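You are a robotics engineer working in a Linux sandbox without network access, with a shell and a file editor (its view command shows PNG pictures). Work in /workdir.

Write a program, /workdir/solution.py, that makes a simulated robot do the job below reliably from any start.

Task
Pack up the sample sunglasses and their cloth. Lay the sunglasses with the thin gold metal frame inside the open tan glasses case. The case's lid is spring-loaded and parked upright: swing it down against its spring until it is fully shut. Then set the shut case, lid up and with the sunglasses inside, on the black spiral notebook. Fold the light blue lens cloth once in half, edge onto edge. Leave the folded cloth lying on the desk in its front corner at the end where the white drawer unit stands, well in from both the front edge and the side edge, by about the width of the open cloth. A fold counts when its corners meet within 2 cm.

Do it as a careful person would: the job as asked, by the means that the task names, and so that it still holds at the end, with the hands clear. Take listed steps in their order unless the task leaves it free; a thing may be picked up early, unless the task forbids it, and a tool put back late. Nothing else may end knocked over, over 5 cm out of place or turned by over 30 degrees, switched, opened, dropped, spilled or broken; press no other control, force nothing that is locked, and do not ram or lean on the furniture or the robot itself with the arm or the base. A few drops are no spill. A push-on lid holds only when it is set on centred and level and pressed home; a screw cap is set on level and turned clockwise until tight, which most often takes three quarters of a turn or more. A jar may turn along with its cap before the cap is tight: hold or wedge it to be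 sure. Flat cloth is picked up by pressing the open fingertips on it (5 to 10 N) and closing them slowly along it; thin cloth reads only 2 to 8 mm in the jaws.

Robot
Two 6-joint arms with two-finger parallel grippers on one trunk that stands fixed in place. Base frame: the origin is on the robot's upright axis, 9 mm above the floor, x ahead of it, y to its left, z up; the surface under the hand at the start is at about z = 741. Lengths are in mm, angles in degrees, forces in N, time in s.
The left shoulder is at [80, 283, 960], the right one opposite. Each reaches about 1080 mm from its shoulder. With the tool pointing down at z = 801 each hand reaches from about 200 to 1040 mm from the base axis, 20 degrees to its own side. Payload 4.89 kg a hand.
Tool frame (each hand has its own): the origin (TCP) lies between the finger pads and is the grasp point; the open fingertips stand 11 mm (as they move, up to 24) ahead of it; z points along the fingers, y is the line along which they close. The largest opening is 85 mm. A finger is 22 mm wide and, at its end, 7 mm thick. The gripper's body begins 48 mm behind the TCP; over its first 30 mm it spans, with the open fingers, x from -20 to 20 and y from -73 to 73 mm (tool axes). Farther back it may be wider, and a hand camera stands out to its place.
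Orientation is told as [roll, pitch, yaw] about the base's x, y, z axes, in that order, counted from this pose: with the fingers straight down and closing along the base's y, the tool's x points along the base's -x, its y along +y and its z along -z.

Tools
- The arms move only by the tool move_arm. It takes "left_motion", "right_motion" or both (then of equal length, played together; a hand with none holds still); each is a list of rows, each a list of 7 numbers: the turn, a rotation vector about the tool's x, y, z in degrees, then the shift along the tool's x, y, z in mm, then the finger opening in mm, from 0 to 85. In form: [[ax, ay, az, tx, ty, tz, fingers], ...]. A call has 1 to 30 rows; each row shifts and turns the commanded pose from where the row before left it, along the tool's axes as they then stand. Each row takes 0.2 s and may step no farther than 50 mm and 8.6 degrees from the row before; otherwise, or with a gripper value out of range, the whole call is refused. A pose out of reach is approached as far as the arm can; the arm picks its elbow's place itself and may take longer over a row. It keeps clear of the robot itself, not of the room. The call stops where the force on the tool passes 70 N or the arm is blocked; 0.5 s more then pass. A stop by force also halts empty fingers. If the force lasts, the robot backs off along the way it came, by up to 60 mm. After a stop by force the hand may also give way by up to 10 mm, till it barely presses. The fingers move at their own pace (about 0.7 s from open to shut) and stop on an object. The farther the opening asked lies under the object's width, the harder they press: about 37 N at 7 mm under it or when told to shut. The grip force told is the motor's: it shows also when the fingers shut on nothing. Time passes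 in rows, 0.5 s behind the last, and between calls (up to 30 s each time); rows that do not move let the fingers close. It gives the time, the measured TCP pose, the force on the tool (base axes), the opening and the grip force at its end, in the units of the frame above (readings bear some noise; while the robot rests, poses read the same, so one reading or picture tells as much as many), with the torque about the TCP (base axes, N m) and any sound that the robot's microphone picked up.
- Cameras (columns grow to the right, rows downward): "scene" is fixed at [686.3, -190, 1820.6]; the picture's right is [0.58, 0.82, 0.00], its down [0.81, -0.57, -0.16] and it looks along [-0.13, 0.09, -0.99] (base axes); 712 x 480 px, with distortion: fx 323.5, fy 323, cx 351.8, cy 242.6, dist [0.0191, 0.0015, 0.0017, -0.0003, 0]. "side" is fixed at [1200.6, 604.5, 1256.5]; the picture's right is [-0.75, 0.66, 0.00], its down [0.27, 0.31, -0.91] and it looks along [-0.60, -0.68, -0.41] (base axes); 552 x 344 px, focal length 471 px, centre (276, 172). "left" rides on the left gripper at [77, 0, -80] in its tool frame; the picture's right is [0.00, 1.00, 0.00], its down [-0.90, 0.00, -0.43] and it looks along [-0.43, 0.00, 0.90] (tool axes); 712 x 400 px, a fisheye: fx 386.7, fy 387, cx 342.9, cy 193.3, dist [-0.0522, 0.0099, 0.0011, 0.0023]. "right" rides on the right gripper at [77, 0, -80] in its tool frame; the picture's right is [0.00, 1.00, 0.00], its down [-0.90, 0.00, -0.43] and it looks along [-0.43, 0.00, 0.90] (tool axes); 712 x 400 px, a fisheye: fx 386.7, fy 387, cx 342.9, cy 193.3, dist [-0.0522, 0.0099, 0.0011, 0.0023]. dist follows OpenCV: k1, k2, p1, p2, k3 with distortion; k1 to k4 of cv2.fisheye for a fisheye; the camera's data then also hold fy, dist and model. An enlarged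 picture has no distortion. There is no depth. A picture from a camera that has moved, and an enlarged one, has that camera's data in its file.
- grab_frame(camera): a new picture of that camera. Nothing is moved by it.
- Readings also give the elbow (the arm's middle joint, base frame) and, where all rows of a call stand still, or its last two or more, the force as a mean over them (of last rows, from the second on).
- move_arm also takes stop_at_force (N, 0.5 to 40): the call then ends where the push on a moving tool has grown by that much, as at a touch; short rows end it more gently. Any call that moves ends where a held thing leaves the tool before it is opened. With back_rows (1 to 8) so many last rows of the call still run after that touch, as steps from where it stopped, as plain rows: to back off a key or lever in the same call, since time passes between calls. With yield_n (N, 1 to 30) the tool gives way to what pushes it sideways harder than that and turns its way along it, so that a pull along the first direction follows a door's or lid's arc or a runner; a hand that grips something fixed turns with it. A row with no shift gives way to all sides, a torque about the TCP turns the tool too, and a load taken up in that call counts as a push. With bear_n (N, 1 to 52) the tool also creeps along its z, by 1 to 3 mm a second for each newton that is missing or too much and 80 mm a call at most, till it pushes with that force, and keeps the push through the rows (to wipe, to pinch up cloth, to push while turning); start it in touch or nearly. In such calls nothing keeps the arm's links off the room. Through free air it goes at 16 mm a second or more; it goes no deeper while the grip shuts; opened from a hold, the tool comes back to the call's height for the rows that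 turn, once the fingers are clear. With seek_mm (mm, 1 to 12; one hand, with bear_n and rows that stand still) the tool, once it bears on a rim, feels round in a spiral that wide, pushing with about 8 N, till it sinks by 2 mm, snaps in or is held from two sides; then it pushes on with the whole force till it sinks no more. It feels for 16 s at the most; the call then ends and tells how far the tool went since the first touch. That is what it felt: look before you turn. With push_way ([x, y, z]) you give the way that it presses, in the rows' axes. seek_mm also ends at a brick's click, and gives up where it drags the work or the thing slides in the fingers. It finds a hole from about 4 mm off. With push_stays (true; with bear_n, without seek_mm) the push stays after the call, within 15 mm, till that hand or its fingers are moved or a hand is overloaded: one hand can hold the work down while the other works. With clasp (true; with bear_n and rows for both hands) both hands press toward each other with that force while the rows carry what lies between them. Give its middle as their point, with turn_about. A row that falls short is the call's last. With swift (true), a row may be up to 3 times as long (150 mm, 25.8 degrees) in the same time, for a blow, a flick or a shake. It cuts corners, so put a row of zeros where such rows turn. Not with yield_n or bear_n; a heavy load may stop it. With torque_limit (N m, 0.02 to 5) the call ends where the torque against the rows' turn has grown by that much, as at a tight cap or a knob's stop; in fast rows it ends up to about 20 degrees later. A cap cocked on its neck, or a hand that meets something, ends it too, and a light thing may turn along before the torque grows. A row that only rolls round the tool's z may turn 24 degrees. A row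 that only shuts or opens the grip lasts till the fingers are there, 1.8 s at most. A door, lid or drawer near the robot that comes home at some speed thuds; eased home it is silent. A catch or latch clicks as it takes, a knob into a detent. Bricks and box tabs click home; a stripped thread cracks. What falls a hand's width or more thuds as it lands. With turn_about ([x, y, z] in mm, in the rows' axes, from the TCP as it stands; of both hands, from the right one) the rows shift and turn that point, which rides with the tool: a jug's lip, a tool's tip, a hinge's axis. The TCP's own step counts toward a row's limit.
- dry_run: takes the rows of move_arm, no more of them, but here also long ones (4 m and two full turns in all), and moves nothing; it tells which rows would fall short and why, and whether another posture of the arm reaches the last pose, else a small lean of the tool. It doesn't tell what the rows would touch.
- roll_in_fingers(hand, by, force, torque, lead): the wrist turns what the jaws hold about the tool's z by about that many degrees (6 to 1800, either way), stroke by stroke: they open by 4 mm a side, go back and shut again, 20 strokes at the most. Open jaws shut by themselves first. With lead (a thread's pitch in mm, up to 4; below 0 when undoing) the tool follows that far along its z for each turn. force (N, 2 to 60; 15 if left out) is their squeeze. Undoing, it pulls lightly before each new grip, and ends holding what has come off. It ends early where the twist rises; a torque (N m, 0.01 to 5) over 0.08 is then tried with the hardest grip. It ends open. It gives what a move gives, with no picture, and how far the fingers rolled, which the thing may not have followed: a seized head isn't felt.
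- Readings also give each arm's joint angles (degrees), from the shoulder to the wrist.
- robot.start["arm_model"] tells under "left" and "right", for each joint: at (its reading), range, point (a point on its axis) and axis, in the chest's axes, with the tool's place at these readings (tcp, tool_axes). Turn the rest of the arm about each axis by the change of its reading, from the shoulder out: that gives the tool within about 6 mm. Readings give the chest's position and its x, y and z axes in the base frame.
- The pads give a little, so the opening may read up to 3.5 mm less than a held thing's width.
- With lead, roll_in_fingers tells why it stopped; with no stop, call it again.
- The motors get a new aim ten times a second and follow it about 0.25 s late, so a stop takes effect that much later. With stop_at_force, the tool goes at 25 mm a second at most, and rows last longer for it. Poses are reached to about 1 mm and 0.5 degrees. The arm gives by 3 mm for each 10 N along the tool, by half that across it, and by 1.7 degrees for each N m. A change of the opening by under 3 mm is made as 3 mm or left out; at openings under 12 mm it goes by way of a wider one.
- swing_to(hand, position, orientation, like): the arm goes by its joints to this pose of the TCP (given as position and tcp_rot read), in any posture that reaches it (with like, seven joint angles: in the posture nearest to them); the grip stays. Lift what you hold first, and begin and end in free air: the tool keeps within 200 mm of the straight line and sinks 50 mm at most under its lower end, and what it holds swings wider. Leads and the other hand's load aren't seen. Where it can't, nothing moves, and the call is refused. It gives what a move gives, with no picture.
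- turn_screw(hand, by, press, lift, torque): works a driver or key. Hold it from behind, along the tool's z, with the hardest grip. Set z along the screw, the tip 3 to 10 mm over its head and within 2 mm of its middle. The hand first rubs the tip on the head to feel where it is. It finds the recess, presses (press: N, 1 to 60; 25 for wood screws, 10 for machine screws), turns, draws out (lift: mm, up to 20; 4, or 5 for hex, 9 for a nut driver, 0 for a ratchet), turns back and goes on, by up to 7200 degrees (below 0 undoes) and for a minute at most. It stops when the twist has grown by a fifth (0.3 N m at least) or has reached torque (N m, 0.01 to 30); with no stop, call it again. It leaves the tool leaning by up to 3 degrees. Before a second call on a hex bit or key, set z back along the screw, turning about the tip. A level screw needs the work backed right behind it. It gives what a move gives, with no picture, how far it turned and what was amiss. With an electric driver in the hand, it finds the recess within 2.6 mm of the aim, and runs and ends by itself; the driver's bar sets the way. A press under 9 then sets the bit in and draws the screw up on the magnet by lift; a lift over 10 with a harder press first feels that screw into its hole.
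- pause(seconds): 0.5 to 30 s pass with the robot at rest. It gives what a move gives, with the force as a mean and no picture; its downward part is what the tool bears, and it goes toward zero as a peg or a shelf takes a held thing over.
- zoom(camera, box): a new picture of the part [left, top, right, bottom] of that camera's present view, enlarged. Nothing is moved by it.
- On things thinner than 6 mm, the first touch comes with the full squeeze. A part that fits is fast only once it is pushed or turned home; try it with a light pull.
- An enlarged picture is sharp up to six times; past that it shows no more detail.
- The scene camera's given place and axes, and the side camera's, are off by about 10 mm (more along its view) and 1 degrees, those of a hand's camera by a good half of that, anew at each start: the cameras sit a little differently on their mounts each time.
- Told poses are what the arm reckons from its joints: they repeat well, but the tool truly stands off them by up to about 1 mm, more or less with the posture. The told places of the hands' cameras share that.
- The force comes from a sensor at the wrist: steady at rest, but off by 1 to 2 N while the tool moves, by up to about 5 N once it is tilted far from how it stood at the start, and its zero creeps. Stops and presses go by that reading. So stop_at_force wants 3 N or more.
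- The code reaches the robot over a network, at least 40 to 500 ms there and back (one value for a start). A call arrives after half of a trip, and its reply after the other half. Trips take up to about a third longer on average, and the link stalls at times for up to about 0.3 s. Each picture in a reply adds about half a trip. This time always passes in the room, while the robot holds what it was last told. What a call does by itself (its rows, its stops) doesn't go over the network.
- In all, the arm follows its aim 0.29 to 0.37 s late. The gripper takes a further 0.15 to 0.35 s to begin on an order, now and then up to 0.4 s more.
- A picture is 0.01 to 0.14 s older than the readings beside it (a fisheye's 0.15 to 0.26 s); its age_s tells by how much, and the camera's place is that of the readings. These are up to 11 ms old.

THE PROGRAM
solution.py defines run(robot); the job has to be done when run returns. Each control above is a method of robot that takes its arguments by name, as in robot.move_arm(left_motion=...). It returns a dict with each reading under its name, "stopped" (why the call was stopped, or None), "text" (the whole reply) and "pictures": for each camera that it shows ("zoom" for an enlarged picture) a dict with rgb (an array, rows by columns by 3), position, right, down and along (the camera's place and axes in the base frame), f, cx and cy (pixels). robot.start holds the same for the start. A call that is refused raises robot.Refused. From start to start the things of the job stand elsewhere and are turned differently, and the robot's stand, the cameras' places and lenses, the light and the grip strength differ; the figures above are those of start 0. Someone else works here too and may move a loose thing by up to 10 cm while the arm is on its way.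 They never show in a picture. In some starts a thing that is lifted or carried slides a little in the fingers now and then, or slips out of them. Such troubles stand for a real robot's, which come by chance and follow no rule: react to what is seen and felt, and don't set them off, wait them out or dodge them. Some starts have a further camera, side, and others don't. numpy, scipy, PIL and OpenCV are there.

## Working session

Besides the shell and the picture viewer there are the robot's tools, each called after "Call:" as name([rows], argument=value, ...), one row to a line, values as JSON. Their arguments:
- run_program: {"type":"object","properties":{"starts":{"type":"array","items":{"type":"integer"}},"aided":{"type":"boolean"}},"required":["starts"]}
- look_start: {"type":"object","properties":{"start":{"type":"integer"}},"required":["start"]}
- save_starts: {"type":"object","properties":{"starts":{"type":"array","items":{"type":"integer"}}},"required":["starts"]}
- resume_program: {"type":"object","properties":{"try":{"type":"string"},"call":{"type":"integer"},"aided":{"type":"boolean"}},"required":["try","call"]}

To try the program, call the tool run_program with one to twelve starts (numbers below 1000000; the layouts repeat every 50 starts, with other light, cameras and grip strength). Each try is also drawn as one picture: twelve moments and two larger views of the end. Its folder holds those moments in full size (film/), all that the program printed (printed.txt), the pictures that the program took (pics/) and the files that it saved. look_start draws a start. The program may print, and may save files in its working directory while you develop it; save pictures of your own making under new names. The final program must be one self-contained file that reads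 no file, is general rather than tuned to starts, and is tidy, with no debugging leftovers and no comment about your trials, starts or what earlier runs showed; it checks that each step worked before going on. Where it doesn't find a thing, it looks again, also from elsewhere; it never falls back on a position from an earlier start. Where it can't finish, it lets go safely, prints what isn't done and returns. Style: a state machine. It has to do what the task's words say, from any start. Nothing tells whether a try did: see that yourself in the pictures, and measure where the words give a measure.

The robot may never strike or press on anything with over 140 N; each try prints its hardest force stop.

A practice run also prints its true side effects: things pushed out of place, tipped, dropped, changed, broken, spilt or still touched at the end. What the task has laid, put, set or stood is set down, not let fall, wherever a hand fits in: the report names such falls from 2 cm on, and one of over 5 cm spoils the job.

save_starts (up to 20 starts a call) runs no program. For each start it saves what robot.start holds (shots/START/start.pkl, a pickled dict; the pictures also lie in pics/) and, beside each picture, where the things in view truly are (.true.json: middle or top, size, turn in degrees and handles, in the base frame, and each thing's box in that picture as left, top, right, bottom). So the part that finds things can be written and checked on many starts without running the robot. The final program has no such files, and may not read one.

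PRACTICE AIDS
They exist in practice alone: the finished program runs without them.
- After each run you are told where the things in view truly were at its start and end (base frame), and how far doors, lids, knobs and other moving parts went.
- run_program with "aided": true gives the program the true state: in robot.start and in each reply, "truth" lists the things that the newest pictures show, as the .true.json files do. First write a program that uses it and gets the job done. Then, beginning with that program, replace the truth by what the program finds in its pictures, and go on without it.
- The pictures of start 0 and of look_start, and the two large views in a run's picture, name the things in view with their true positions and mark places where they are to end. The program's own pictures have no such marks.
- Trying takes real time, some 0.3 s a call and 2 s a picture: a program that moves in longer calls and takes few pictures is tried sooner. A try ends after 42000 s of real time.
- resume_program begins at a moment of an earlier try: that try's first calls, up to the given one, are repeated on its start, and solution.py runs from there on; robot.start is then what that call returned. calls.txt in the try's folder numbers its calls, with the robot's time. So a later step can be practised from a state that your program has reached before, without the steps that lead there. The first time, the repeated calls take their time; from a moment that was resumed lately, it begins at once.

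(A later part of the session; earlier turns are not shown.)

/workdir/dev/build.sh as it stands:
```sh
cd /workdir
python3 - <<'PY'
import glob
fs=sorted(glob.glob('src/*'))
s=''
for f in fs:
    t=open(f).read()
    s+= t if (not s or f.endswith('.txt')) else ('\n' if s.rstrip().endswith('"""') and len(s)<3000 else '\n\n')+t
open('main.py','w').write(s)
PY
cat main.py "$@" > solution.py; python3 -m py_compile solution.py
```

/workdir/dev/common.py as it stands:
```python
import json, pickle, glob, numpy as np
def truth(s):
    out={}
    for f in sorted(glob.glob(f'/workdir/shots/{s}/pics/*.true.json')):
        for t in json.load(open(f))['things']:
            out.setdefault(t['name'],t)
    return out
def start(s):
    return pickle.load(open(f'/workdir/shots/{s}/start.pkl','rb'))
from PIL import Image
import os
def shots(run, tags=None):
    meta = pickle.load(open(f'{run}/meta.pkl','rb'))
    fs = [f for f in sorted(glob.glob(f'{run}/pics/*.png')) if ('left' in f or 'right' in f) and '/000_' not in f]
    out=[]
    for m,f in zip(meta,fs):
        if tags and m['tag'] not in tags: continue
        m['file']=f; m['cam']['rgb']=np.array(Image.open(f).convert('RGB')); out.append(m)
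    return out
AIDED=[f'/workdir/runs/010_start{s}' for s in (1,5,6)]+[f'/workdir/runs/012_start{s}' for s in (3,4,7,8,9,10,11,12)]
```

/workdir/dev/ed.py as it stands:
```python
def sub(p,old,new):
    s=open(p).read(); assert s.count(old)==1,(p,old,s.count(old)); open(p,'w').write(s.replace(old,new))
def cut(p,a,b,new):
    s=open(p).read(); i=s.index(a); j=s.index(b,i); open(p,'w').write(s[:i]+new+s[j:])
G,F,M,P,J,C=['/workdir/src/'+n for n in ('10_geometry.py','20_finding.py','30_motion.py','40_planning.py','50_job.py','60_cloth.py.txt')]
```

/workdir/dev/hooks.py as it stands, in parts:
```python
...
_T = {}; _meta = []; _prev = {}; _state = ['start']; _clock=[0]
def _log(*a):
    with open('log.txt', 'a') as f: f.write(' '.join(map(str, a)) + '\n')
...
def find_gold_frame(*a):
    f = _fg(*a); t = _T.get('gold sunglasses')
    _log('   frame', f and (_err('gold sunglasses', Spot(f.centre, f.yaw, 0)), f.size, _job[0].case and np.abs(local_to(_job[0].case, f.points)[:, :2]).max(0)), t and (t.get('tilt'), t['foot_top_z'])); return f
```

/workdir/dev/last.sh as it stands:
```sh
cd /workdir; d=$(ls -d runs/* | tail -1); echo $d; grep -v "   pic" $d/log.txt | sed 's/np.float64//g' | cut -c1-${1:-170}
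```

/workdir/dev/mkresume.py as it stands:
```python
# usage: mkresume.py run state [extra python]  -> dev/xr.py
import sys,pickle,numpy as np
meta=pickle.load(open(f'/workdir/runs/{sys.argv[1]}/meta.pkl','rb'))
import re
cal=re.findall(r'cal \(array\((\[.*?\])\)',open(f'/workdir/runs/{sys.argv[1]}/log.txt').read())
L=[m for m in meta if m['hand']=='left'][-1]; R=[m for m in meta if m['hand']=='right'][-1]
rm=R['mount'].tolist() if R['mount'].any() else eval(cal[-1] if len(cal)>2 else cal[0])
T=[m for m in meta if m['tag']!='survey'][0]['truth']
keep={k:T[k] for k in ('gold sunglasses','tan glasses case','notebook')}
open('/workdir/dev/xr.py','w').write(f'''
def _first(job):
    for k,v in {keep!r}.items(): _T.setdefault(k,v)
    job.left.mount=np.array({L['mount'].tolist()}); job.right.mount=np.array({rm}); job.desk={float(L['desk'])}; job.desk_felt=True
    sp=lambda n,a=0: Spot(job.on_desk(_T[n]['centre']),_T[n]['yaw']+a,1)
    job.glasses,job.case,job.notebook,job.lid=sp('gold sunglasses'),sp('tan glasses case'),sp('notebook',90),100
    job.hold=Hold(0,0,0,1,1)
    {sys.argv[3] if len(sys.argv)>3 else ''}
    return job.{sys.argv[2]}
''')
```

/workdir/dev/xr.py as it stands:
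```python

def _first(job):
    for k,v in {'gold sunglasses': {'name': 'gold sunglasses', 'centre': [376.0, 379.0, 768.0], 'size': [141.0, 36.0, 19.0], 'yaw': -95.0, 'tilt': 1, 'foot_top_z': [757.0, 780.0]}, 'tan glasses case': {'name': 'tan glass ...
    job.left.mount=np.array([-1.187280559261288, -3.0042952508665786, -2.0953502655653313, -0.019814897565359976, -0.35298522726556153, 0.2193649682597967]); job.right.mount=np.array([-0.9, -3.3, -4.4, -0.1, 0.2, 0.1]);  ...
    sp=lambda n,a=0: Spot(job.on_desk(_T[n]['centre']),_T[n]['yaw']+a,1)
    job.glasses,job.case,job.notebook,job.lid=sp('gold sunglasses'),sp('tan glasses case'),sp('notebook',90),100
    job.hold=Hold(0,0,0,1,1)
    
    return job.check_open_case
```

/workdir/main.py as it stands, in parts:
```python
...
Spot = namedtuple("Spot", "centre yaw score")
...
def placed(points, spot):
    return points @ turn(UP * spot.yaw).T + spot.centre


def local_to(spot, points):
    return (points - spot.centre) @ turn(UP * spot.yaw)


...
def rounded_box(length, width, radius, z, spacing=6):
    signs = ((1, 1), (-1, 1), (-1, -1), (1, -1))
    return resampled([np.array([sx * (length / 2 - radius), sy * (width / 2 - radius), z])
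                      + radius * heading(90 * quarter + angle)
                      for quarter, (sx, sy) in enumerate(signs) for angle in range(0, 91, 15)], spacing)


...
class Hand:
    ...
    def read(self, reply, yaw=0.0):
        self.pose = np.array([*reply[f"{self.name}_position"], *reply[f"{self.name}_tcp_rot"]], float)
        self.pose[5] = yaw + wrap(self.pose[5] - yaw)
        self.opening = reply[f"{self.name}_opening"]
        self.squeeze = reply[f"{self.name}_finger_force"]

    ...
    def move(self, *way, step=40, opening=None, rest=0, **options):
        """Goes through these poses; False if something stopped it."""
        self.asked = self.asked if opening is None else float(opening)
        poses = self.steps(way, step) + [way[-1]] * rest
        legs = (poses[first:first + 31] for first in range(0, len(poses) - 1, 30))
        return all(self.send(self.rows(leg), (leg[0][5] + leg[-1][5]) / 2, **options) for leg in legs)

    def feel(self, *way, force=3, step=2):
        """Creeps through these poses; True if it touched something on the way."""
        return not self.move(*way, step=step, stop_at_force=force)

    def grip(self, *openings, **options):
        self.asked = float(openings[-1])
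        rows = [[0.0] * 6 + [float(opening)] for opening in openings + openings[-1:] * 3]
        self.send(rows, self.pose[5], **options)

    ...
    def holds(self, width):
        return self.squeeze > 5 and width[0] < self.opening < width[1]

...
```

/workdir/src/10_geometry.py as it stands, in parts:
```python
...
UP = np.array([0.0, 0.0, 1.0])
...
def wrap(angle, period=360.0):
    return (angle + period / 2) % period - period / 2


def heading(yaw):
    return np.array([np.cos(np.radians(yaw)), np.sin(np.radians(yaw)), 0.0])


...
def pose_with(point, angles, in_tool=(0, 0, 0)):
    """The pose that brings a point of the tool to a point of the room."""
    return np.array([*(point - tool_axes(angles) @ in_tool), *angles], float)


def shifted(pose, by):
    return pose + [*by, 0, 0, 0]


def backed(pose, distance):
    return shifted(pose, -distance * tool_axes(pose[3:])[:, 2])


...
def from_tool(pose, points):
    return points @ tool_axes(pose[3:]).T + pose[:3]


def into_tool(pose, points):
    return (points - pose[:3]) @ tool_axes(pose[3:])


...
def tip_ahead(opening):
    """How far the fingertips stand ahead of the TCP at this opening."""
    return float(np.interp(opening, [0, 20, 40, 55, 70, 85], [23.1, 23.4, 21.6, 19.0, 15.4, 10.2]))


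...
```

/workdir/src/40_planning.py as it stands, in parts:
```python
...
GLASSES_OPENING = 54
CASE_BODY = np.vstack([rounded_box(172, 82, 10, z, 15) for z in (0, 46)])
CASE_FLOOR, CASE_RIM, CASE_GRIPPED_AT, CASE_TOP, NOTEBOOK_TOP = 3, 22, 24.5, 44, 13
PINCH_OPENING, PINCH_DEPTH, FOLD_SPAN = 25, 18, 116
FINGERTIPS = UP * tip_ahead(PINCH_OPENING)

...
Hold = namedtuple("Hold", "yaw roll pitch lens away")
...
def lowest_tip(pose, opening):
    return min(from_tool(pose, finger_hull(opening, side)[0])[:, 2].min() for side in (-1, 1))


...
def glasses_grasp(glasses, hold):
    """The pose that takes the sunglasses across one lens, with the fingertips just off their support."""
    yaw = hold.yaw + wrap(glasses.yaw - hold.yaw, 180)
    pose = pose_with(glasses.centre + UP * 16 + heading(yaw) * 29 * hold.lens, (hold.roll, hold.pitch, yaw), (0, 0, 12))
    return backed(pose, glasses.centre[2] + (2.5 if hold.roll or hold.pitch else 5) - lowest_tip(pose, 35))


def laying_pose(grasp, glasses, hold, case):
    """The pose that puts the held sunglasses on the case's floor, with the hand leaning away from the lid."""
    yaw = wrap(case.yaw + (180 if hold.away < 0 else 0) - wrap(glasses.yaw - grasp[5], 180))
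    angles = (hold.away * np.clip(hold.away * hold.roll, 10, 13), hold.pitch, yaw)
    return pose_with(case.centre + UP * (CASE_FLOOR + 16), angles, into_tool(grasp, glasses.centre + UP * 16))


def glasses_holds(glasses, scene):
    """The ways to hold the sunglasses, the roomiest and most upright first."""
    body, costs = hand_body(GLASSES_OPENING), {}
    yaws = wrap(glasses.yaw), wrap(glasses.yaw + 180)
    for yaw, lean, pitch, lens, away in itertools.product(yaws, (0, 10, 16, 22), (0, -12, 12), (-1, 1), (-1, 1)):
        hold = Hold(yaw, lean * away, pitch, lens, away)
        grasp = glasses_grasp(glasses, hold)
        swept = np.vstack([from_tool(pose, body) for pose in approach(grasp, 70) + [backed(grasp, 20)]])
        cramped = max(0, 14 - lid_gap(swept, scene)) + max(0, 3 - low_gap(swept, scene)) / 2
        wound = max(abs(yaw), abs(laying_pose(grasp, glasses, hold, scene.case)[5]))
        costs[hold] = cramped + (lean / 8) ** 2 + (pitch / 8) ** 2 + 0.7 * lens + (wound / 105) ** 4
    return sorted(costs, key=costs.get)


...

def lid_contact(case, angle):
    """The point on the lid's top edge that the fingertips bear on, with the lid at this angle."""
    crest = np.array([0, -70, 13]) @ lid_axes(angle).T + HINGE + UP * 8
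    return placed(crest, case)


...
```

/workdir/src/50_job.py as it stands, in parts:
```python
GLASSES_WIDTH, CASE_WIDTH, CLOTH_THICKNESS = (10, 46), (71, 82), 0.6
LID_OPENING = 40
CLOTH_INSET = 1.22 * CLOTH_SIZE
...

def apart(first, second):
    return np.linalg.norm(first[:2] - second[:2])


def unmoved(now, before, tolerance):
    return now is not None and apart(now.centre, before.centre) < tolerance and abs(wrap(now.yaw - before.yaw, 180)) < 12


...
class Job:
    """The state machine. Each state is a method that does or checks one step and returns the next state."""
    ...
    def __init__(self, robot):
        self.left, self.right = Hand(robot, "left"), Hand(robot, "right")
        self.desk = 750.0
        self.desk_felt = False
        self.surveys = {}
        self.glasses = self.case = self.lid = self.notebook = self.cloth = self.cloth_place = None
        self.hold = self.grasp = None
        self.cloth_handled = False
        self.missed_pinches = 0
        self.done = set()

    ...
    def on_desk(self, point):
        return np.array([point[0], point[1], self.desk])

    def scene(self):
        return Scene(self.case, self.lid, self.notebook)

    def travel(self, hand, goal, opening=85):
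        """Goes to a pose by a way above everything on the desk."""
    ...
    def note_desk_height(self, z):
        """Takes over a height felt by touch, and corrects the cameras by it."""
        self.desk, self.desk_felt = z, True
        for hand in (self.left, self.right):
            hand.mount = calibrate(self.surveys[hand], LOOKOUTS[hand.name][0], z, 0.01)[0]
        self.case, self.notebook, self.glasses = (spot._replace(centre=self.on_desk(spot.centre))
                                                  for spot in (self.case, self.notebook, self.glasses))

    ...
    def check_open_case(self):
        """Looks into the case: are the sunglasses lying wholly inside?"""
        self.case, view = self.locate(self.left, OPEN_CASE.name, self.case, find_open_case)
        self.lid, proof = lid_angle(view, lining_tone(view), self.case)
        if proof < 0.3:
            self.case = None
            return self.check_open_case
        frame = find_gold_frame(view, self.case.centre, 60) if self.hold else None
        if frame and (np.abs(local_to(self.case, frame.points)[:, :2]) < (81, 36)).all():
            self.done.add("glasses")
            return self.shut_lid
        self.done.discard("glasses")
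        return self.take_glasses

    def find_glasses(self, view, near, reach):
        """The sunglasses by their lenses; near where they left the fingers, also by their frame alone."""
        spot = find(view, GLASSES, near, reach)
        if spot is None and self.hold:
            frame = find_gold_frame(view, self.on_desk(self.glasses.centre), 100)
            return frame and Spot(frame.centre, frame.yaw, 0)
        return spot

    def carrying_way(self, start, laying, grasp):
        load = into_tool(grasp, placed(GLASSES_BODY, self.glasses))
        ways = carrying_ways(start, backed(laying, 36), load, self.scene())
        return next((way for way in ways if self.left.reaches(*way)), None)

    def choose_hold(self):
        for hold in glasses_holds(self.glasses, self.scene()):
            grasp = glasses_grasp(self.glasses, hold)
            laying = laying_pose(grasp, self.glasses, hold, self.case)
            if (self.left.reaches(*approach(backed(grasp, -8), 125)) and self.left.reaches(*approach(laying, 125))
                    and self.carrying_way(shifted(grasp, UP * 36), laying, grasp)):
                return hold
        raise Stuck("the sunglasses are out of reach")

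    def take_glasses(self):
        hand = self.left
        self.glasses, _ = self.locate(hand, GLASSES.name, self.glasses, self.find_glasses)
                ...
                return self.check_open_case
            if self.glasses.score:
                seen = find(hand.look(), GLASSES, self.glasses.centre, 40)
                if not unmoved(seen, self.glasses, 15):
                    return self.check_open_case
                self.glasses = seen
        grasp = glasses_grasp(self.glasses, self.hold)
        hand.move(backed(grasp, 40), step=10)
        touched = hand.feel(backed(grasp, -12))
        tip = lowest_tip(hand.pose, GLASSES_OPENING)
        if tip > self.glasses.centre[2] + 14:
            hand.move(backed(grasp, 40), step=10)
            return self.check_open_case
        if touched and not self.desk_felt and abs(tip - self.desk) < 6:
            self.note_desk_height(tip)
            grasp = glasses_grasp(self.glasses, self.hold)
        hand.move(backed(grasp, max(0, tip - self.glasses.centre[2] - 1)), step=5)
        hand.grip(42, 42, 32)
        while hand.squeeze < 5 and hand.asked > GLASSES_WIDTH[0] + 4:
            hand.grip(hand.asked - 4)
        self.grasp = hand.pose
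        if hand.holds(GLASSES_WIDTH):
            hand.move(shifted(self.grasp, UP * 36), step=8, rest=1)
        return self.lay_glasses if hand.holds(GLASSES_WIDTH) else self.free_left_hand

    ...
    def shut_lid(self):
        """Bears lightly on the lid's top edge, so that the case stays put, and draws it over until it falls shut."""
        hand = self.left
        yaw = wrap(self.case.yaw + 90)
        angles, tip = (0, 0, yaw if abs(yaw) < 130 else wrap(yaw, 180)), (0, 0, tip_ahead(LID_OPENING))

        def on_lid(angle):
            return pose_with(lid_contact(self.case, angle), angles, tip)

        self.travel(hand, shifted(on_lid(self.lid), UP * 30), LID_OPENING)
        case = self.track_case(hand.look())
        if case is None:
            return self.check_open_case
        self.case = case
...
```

```bash
cd /workdir && python3 - <<'EOF'
exec(open('dev/ed.py').read())
cut(J,"        frame = find_gold_frame(view, self.case.centre, 60)","    def find_glasses",'''        self.done.discard("glasses")
        self.frame = find_gold_frame(view, self.case.centre, 60) if self.hold else None
        if self.frame is None or (np.abs(local_to(self.case, self.frame.centre)[:2]) > (60, 32)).any():
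            return self.take_glasses
        if overhang(self.frame, self.case)[0] < min(1 + self.nudges, 3):
            self.done.add("glasses")
            return self.shut_lid
        self.nudges += 1
        crosswise = abs(wrap(self.frame.yaw - self.case.yaw, 180)) > 30
        return self.take_glasses if crosswise or self.nudges % 4 == 0 else self.nudge_glasses

    def nudge_glasses(self):
        """Pushes the part of the sunglasses that rests on the rim into the case, with the fingertips just over the rim."""
        hand = self.left
        beyond, point, outwards = overhang(self.frame, self.case)

        def pose(out):
            x, y, _ = point + out * outwards
            return pose_with(placed(np.array([x, min(y, 18), CASE_RIM + 3]), self.case), (0, 0, facing_lid(self.case)),
                             UP * tip_ahead(NUDGE_OPENING))

        self.travel(hand, shifted(pose(26), UP * 40), NUDGE_OPENING)
        if not hand.feel(pose(26), force=4, step=4):
            hand.feel(pose(4 - beyond), force=4, step=3)
        return self.check_open_case

''')
sub(J,"LID_OPENING = 40","LID_OPENING, NUDGE_OPENING = 40, 13")
sub(J,"self.hold = self.grasp = None","self.frame = self.hold = self.grasp = None\n        self.tried_grasps = []")
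sub(J,"self.missed_pinches = 0","self.nudges = self.missed_pinches = 0")
sub(J,"""        yaw = wrap(self.case.yaw + 90)
        angles, tip = (0, 0, yaw if abs(yaw) < 130 else wrap(yaw, 180)), (0, 0, tip_ahead(LID_OPENING))
""","")
sub(J,"return pose_with(lid_contact(self.case, angle), angles, tip)","return pose_with(lid_contact(self.case, angle), (0, 0, facing_lid(self.case)), UP * tip_ahead(LID_OPENING))")
sub(J,"glasses_holds(self.glasses, self.scene())","glasses_holds(self.glasses, self.scene(), self.tried_grasps)")
cut(J,"        touched = hand.feel(backed(grasp, -12))","        hand.grip(42, 42, 32)",'''        self.tried_grasps.append(grasp)
        touched = hand.feel(above_walls(backed(grasp, -12), self.case))
        tip = lowest_tip(hand.pose, GLASSES_OPENING) - self.desk
        if tip > CASE_RIM + 8:
            hand.move(backed(grasp, 40), step=10)
            return self.check_open_case
        if touched and not self.desk_felt and abs(tip) < 6:
            self.note_desk_height(self.desk + tip)
            grasp, tip = glasses_grasp(self.glasses, self.hold), 0
        hand.move(backed(grasp, max(0, tip - 1)) if touched or tip < 6 else hand.pose, step=5)
''')
sub(P,'''def glasses_holds(glasses, scene):
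    """The ways to hold the sunglasses, the roomiest and most upright first."""''','''def above_walls(pose, case):
    """The pose, drawn back so far that the jaws pass over the walls of the case."""
    x, y, z = into_tool(pose, placed(CASE_WALLS, case)).T
    in_jaws = (np.abs(x) < 15) & (np.abs(y) < GLASSES_OPENING / 2 + 8)
    return backed(pose, np.max(tip_ahead(20) + 1.5 - z[in_jaws], initial=0))


def glasses_holds(glasses, scene, tried):
    """The ways to hold the sunglasses: the roomiest and most upright first, those already tried later."""''')
sub(P,"        costs[hold] = cramped + (lean / 8) ** 2","        repeats = sum(apart(grasp, earlier) < 15 for earlier in tried)\n        costs[hold] = cramped + 8 * repeats + (lean / 8) ** 2")
sub(P,"CASE_FLOOR, CASE_RIM, CASE_GRIPPED_AT, CASE_TOP, NOTEBOOK_TOP = 3, 22, 24.5, 44, 13\n","CASE_FLOOR, CASE_RIM, CASE_GRIPPED_AT, CASE_TOP, NOTEBOOK_TOP = 3, 22, 24.5, 44, 13\nCASE_WALLS = rounded_box(164, 74, 12, CASE_RIM, 3)\n")
sub(P,"def lid_contact(",'''def overhang(frame, case):
    """How far a frame reaches out of the case's opening; where, and which way, in the case's frame."""
    points = local_to(case, frame.points)
    sides = np.array([(1, 0, 0), (-1, 0, 0), (0, -1, 0)])
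    beyond = points @ sides.T - (80, 80, 35)
    side = beyond.max(0).argmax()
    return beyond.max(), points[beyond[:, side] > beyond.max() - 4].mean(0) + 2 * sides[side], sides[side]


def facing_lid(case):
    """The hand's yaw that sets both fingers in a row along the case."""
    yaw = wrap(case.yaw + 90)
    return yaw if abs(yaw) < 130 else wrap(yaw, 180)


def lid_contact(''')
cut(J,"def apart(","def unmoved","")
sub(G,"def heading(yaw):","def apart(first, second):\n    return np.linalg.norm(first[:2] - second[:2])\n\n\ndef heading(yaw):")
EOF
sed -n '/def shut_lid/,/LID_OPENING)$/p' src/50_job.py
cat > dev/drops.py <<'EOF'
def _tg(job):
    t=_T['gold sunglasses']; c=_T['tan glasses case']; cs=Spot(job.on_desk(c['centre']),c['yaw'],0)
    return '%s yaw %.0f tilt %s z %s arms %s %s'%(local_to(cs,np.array(t['centre'])),wrap(t['yaw']-c['yaw']),t['tilt'],np.array(t['foot_top_z'])-job.desk,_T['gold sunglasses outer arm']['now'],_T['gold sunglasses inner arm']['now'])
_seq=[]; _n=[0]
def _redirect(job,state):
    if state==job.lay_glasses and not _seq: return _drop(job)
    _seq.append(state.__name__)
    if state==job.shut_lid or len(_seq)>26:
        _log('RESULT',' '.join(s[:5] for s in _seq),_tg(job))
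        if _n[0]>=len(DROPS) or state!=job.shut_lid: return None
        h=job.left; t=_T['gold sunglasses']; job.glasses=Spot(job.on_desk(job.frame.centre)+UP*3,t['yaw'],1)
        yaw=wrap(job.case.yaw,180); away=1 if abs(wrap(yaw-job.case.yaw))<90 else -1
        job.hold=Hold(yaw,12*away,0,-1,away); g=glasses_grasp(job.glasses,job.hold)
        off=local_to(job.case,from_tool(g,UP*15))[1]; g=shifted(g,heading(job.case.yaw+90)*(np.clip(off,-5,5)-off))
        job.travel(h,backed(g,110),45); h.move(backed(g,35)); h.feel(backed(g,-1)); h.grip(42,32)
        while h.squeeze<5 and h.asked>14: h.grip(h.asked-4)
        job.grasp=h.pose; h.move(backed(h.pose,36),step=8,rest=1)
        if not h.holds(GLASSES_WIDTH): _log('RESULT harness failed'); return None
        job.glasses=job.glasses._replace(centre=job.on_desk(job.glasses.centre))
        return _drop(job)
    return state
def _drop(job):
    x,y,a=DROPS[_n[0]]; _n[0]+=1; h=job.left
    cs=Spot(placed(np.array([x,y,0]),job.case),job.case.yaw+a,0)
    p=laying_pose(job.grasp,job.glasses,job.hold,cs)
    if not _seq: h.move(*job.carrying_way(h.pose,laying_pose(job.grasp,job.glasses,job.hold,job.case),job.grasp))
    p[5]=h.pose[5]+wrap(p[5]-h.pose[5])
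    h.move(shifted(p,UP*34),step=15,rest=1); h.grip(h.opening+5)
    _log('RESULT drop',(x,y,a),_tg(job)); _seq[:]=['drop']; job.nudges=0; job.tried_grasps=[]
    return job.free_left_hand
Job.VISITS=200
EOF
cat > dev/d1.py <<'EOF'
DROPS=[(22,0,0),(0,-24,0),(-35,-10,8),(15,-18,-15),(-55,0,0),(0,-32,0),(20,-38,10),(0,-46,0)]
EOF
python3 dev/mkresume.py 020_start23 check_open_case "job.hold=None" && bash dev/build.sh dev/hooks.py dev/xr.py dev/drops.py dev/d1.py; grep -n "STATE check_open" -B2 runs/020_start23/log.txt | head -3; sed -n 12,17p runs/020_start23/calls.txt
```

```text
    def shut_lid(self):
        """Bears lightly on the lid's top edge, so that the case stays put, and draws it over until it falls shut."""
        hand = self.left

        def on_lid(angle):
            return pose_with(lid_contact(self.case, angle), (0, 0, facing_lid(self.case)), UP * tip_ahead(LID_OPENING))

        self.travel(hand, shifted(on_lid(self.lid), UP * 30), LID_OPENING)
19-   find open case [468.2 277.3 741.2] -164.4 score 1.00 err [-0.2 -0.3  0.6]
20-   find notebook [459.2  -9.3 741.2] 156.0 score 0.93 err [-0.5 -4.3  0. ]
21:STATE check_open_case desk 741.2 None 
12 31.8 s move_arm
13 32.1 s grab_frame
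14 33.3 s grab_frame
15 36.6 s move_arm
16 36.9 s grab_frame
17 39.8 s move_arm
```

Call:
resume_program(try="020_start23", call=14, aided=true)

```text
start 23: the program ran to its end; ended at 108 s after 37 calls; force stops 0; side effects: none; picture: runs/023_start23/film.png
truly, at the start (base frame, mm): gold sunglasses middle [391.0, 453.0, 757.0], turned -179.0 degrees; tan case top [468.0, 277.0, 743.0], turned -165.0 degrees; tan case lid middle [484.0, 218.0, 799.0], turned to 100.0 degrees (shut 0.0, open 100.0); tan glasses case middle [468.0, 277.0, 752.0], turned -165.0 degrees; notebook middle [457.0, -13.0, 747.0], turned 66.0 degrees; lens cloth middle [500.0, -222.0, 741.0], its own corners [[423.0, -149.0, 741.0], [427.0, -299.0, 741.0], [577.0, -295.0, 741.0], [573.0, -145.0, 741.0]], 100% lying open; desk right corner top [500.0, -227.0, 741.0], turned -92.0 degrees; caliper slide middle [699.0, -167.0, 744.0], slid to 0.0 (shut 0.0, open 150.0); eraser middle [707.0, -61.0, 747.0], turned -22.0 degrees; caliper middle [694.0, -234.0, 743.0], turned -92.0 degrees; gold sunglasses inner arm middle [404.0, 442.0, 748.0], turned to -0.0 degrees (shut 0.0, open 86.0); black felt pen middle [928.0, 424.0, 746.0], turned -51.0 degrees; gold sunglasses outer arm middle [379.0, 439.0, 743.0], turned to 1.2 degrees (shut 0.0, open 86.0); sunglasses sketch middle [919.0, 527.0, 741.0], its own corners [[747.0, 566.0, 741.0], [838.0, 370.0, 741.0], [1091.0, 488.0, 741.0], [1000.0, 684.0, 741.0]], 100% lying open; black felt pen cap middle [769.0, 85.0, 747.0], turned -123.0 degrees; ruler roller middle [893.0, 184.0, 750.0], turned to 0.1 degrees (shut 0.0, open 360.0)
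truly, at the end (base frame, mm): gold sunglasses middle [470.0, 286.0, 759.0], turned -178.0 degrees; tan case top [469.0, 276.0, 743.0], turned -164.0 degrees; tan case lid middle [485.0, 217.0, 799.0], turned to 100.0 degrees (shut 0.0, open 100.0); tan glasses case middle [469.0, 276.0, 752.0], turned -164.0 degrees; notebook middle [457.0, -13.0, 747.0], turned 66.0 degrees; lens cloth middle [500.0, -222.0, 741.0], its own corners [[423.0, -149.0, 741.0], [427.0, -299.0, 741.0], [577.0, -295.0, 741.0], [573.0, -145.0, 741.0]], 100% lying open; desk right corner top [500.0, -227.0, 741.0], turned -92.0 degrees; gold sunglasses outer arm middle [458.0, 272.0, 746.0], turned to 1.2 degrees (shut 0.0, open 86.0); gold sunglasses inner arm middle [483.0, 276.0, 751.0], turned to -0.0 degrees (shut 0.0, open 86.0); black felt pen cap middle [769.0, 85.0, 747.0], turned -123.0 degrees; caliper middle [694.0, -234.0, 743.0], turned -92.0 degrees; caliper slide middle [699.0, -167.0, 744.0], slid to 0.0 (shut 0.0, open 150.0); eraser middle [707.0, -61.0, 747.0], turned -22.0 degrees
truly, parts that move: tan case lid turns from 0 (shut) to 100 (open) degrees: 100 at the start, 100 to 100 on the way, 100 at the end; caliper slide slides from 0 (shut) to 150 (open) mm: 0 at the start, 0 to 0 on the way, 0 at the end; gold sunglasses inner arm turns from 0 (shut) to 86 (open) degrees: -0 at the start, -0 to 0.1 on the way, -0 at the end; gold sunglasses outer arm turns from 0 (shut) to 86 (open) degrees: 1.2 at the start, 0.9 to 1.7 on the way, 1.2 at the end; ruler roller turns from 0 (shut) to 360 (open) degrees: 0.1 at the start, 0.1 to 0.1 on the way, 0.1 at the end
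```

```bash
cd /workdir && bash dev/last.sh 260 | grep "RESULT\|STUCK\|runs"
```

```text
runs/023_start23
RESULT take_ lay_g free_ check shut_ [ 0.   0.  17.5] yaw -4 tilt 1 z [ 6.5 29.5] arms 1.2 -0.0
RESULT harness failed
```

```bash
cd /workdir && cat > dev/drops.py <<'EOF'
def _tg(job):
    t=_T['gold sunglasses']; c=_T['tan glasses case']; cs=Spot(job.on_desk(c['centre']),c['yaw'],0)
    return '%s yaw %.0f tilt %s z %s arms %s %s'%(local_to(cs,np.array(t['centre'])),wrap(t['yaw']-c['yaw']),t['tilt'],np.array(t['foot_top_z'])-job.desk,_T['gold sunglasses outer arm']['now'],_T['gold sunglasses inner arm']['now'])
_n=[0]; _start=[None]
def _first(job):
    _start[0]=min(POS,key=lambda s:np.abs(np.array(POS[s])-job.left.pose[:3]).sum()); return job.survey
def _redirect(job,state):
    if state==job.lay_glasses and not _n[0]: return _drop(job)
    if _n[0] and _state[0]=='check_open_case': _log('RESULT ->',state.__name__,_tg(job))
    return state
def _drop(job):
    x,y,a=DROPS[_start[0]]; _n[0]+=1; h=job.left
    cs=Spot(placed(np.array([x,y,0]),job.case),job.case.yaw+a,0)
    p=laying_pose(job.grasp,job.glasses,job.hold,cs)
    h.move(*job.carrying_way(h.pose,laying_pose(job.grasp,job.glasses,job.hold,job.case),job.grasp))
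    p[5]=h.pose[5]+wrap(p[5]-h.pose[5])
    h.move(shifted(p,UP*34),step=15,rest=1); h.grip(h.opening+3.2)
    _log('RESULT drop',(x,y,a),_tg(job))
    return job.free_left_hand
EOF
cd dev; python3 - <<'EOF'
from common import *
open('pos.py','w').write('POS=%r\n'%{s:list(map(float,start(s)['left_position'])) for s in range(40)})
EOF
cat > d1.py <<'EOF'
DROPS=dict(zip([29,30,31,32,33,35,37,38,39,1],[(22,0,0),(0,-24,0),(-35,-10,8),(15,-18,-15),(-55,0,0),(0,-32,0),(20,-38,10),(0,-46,0),(90,-20,20),(-30,-58,0)]))
EOF
cd ..; bash dev/build.sh dev/hooks.py dev/pos.py dev/drops.py dev/d1.py
```

```text
(no output)
```

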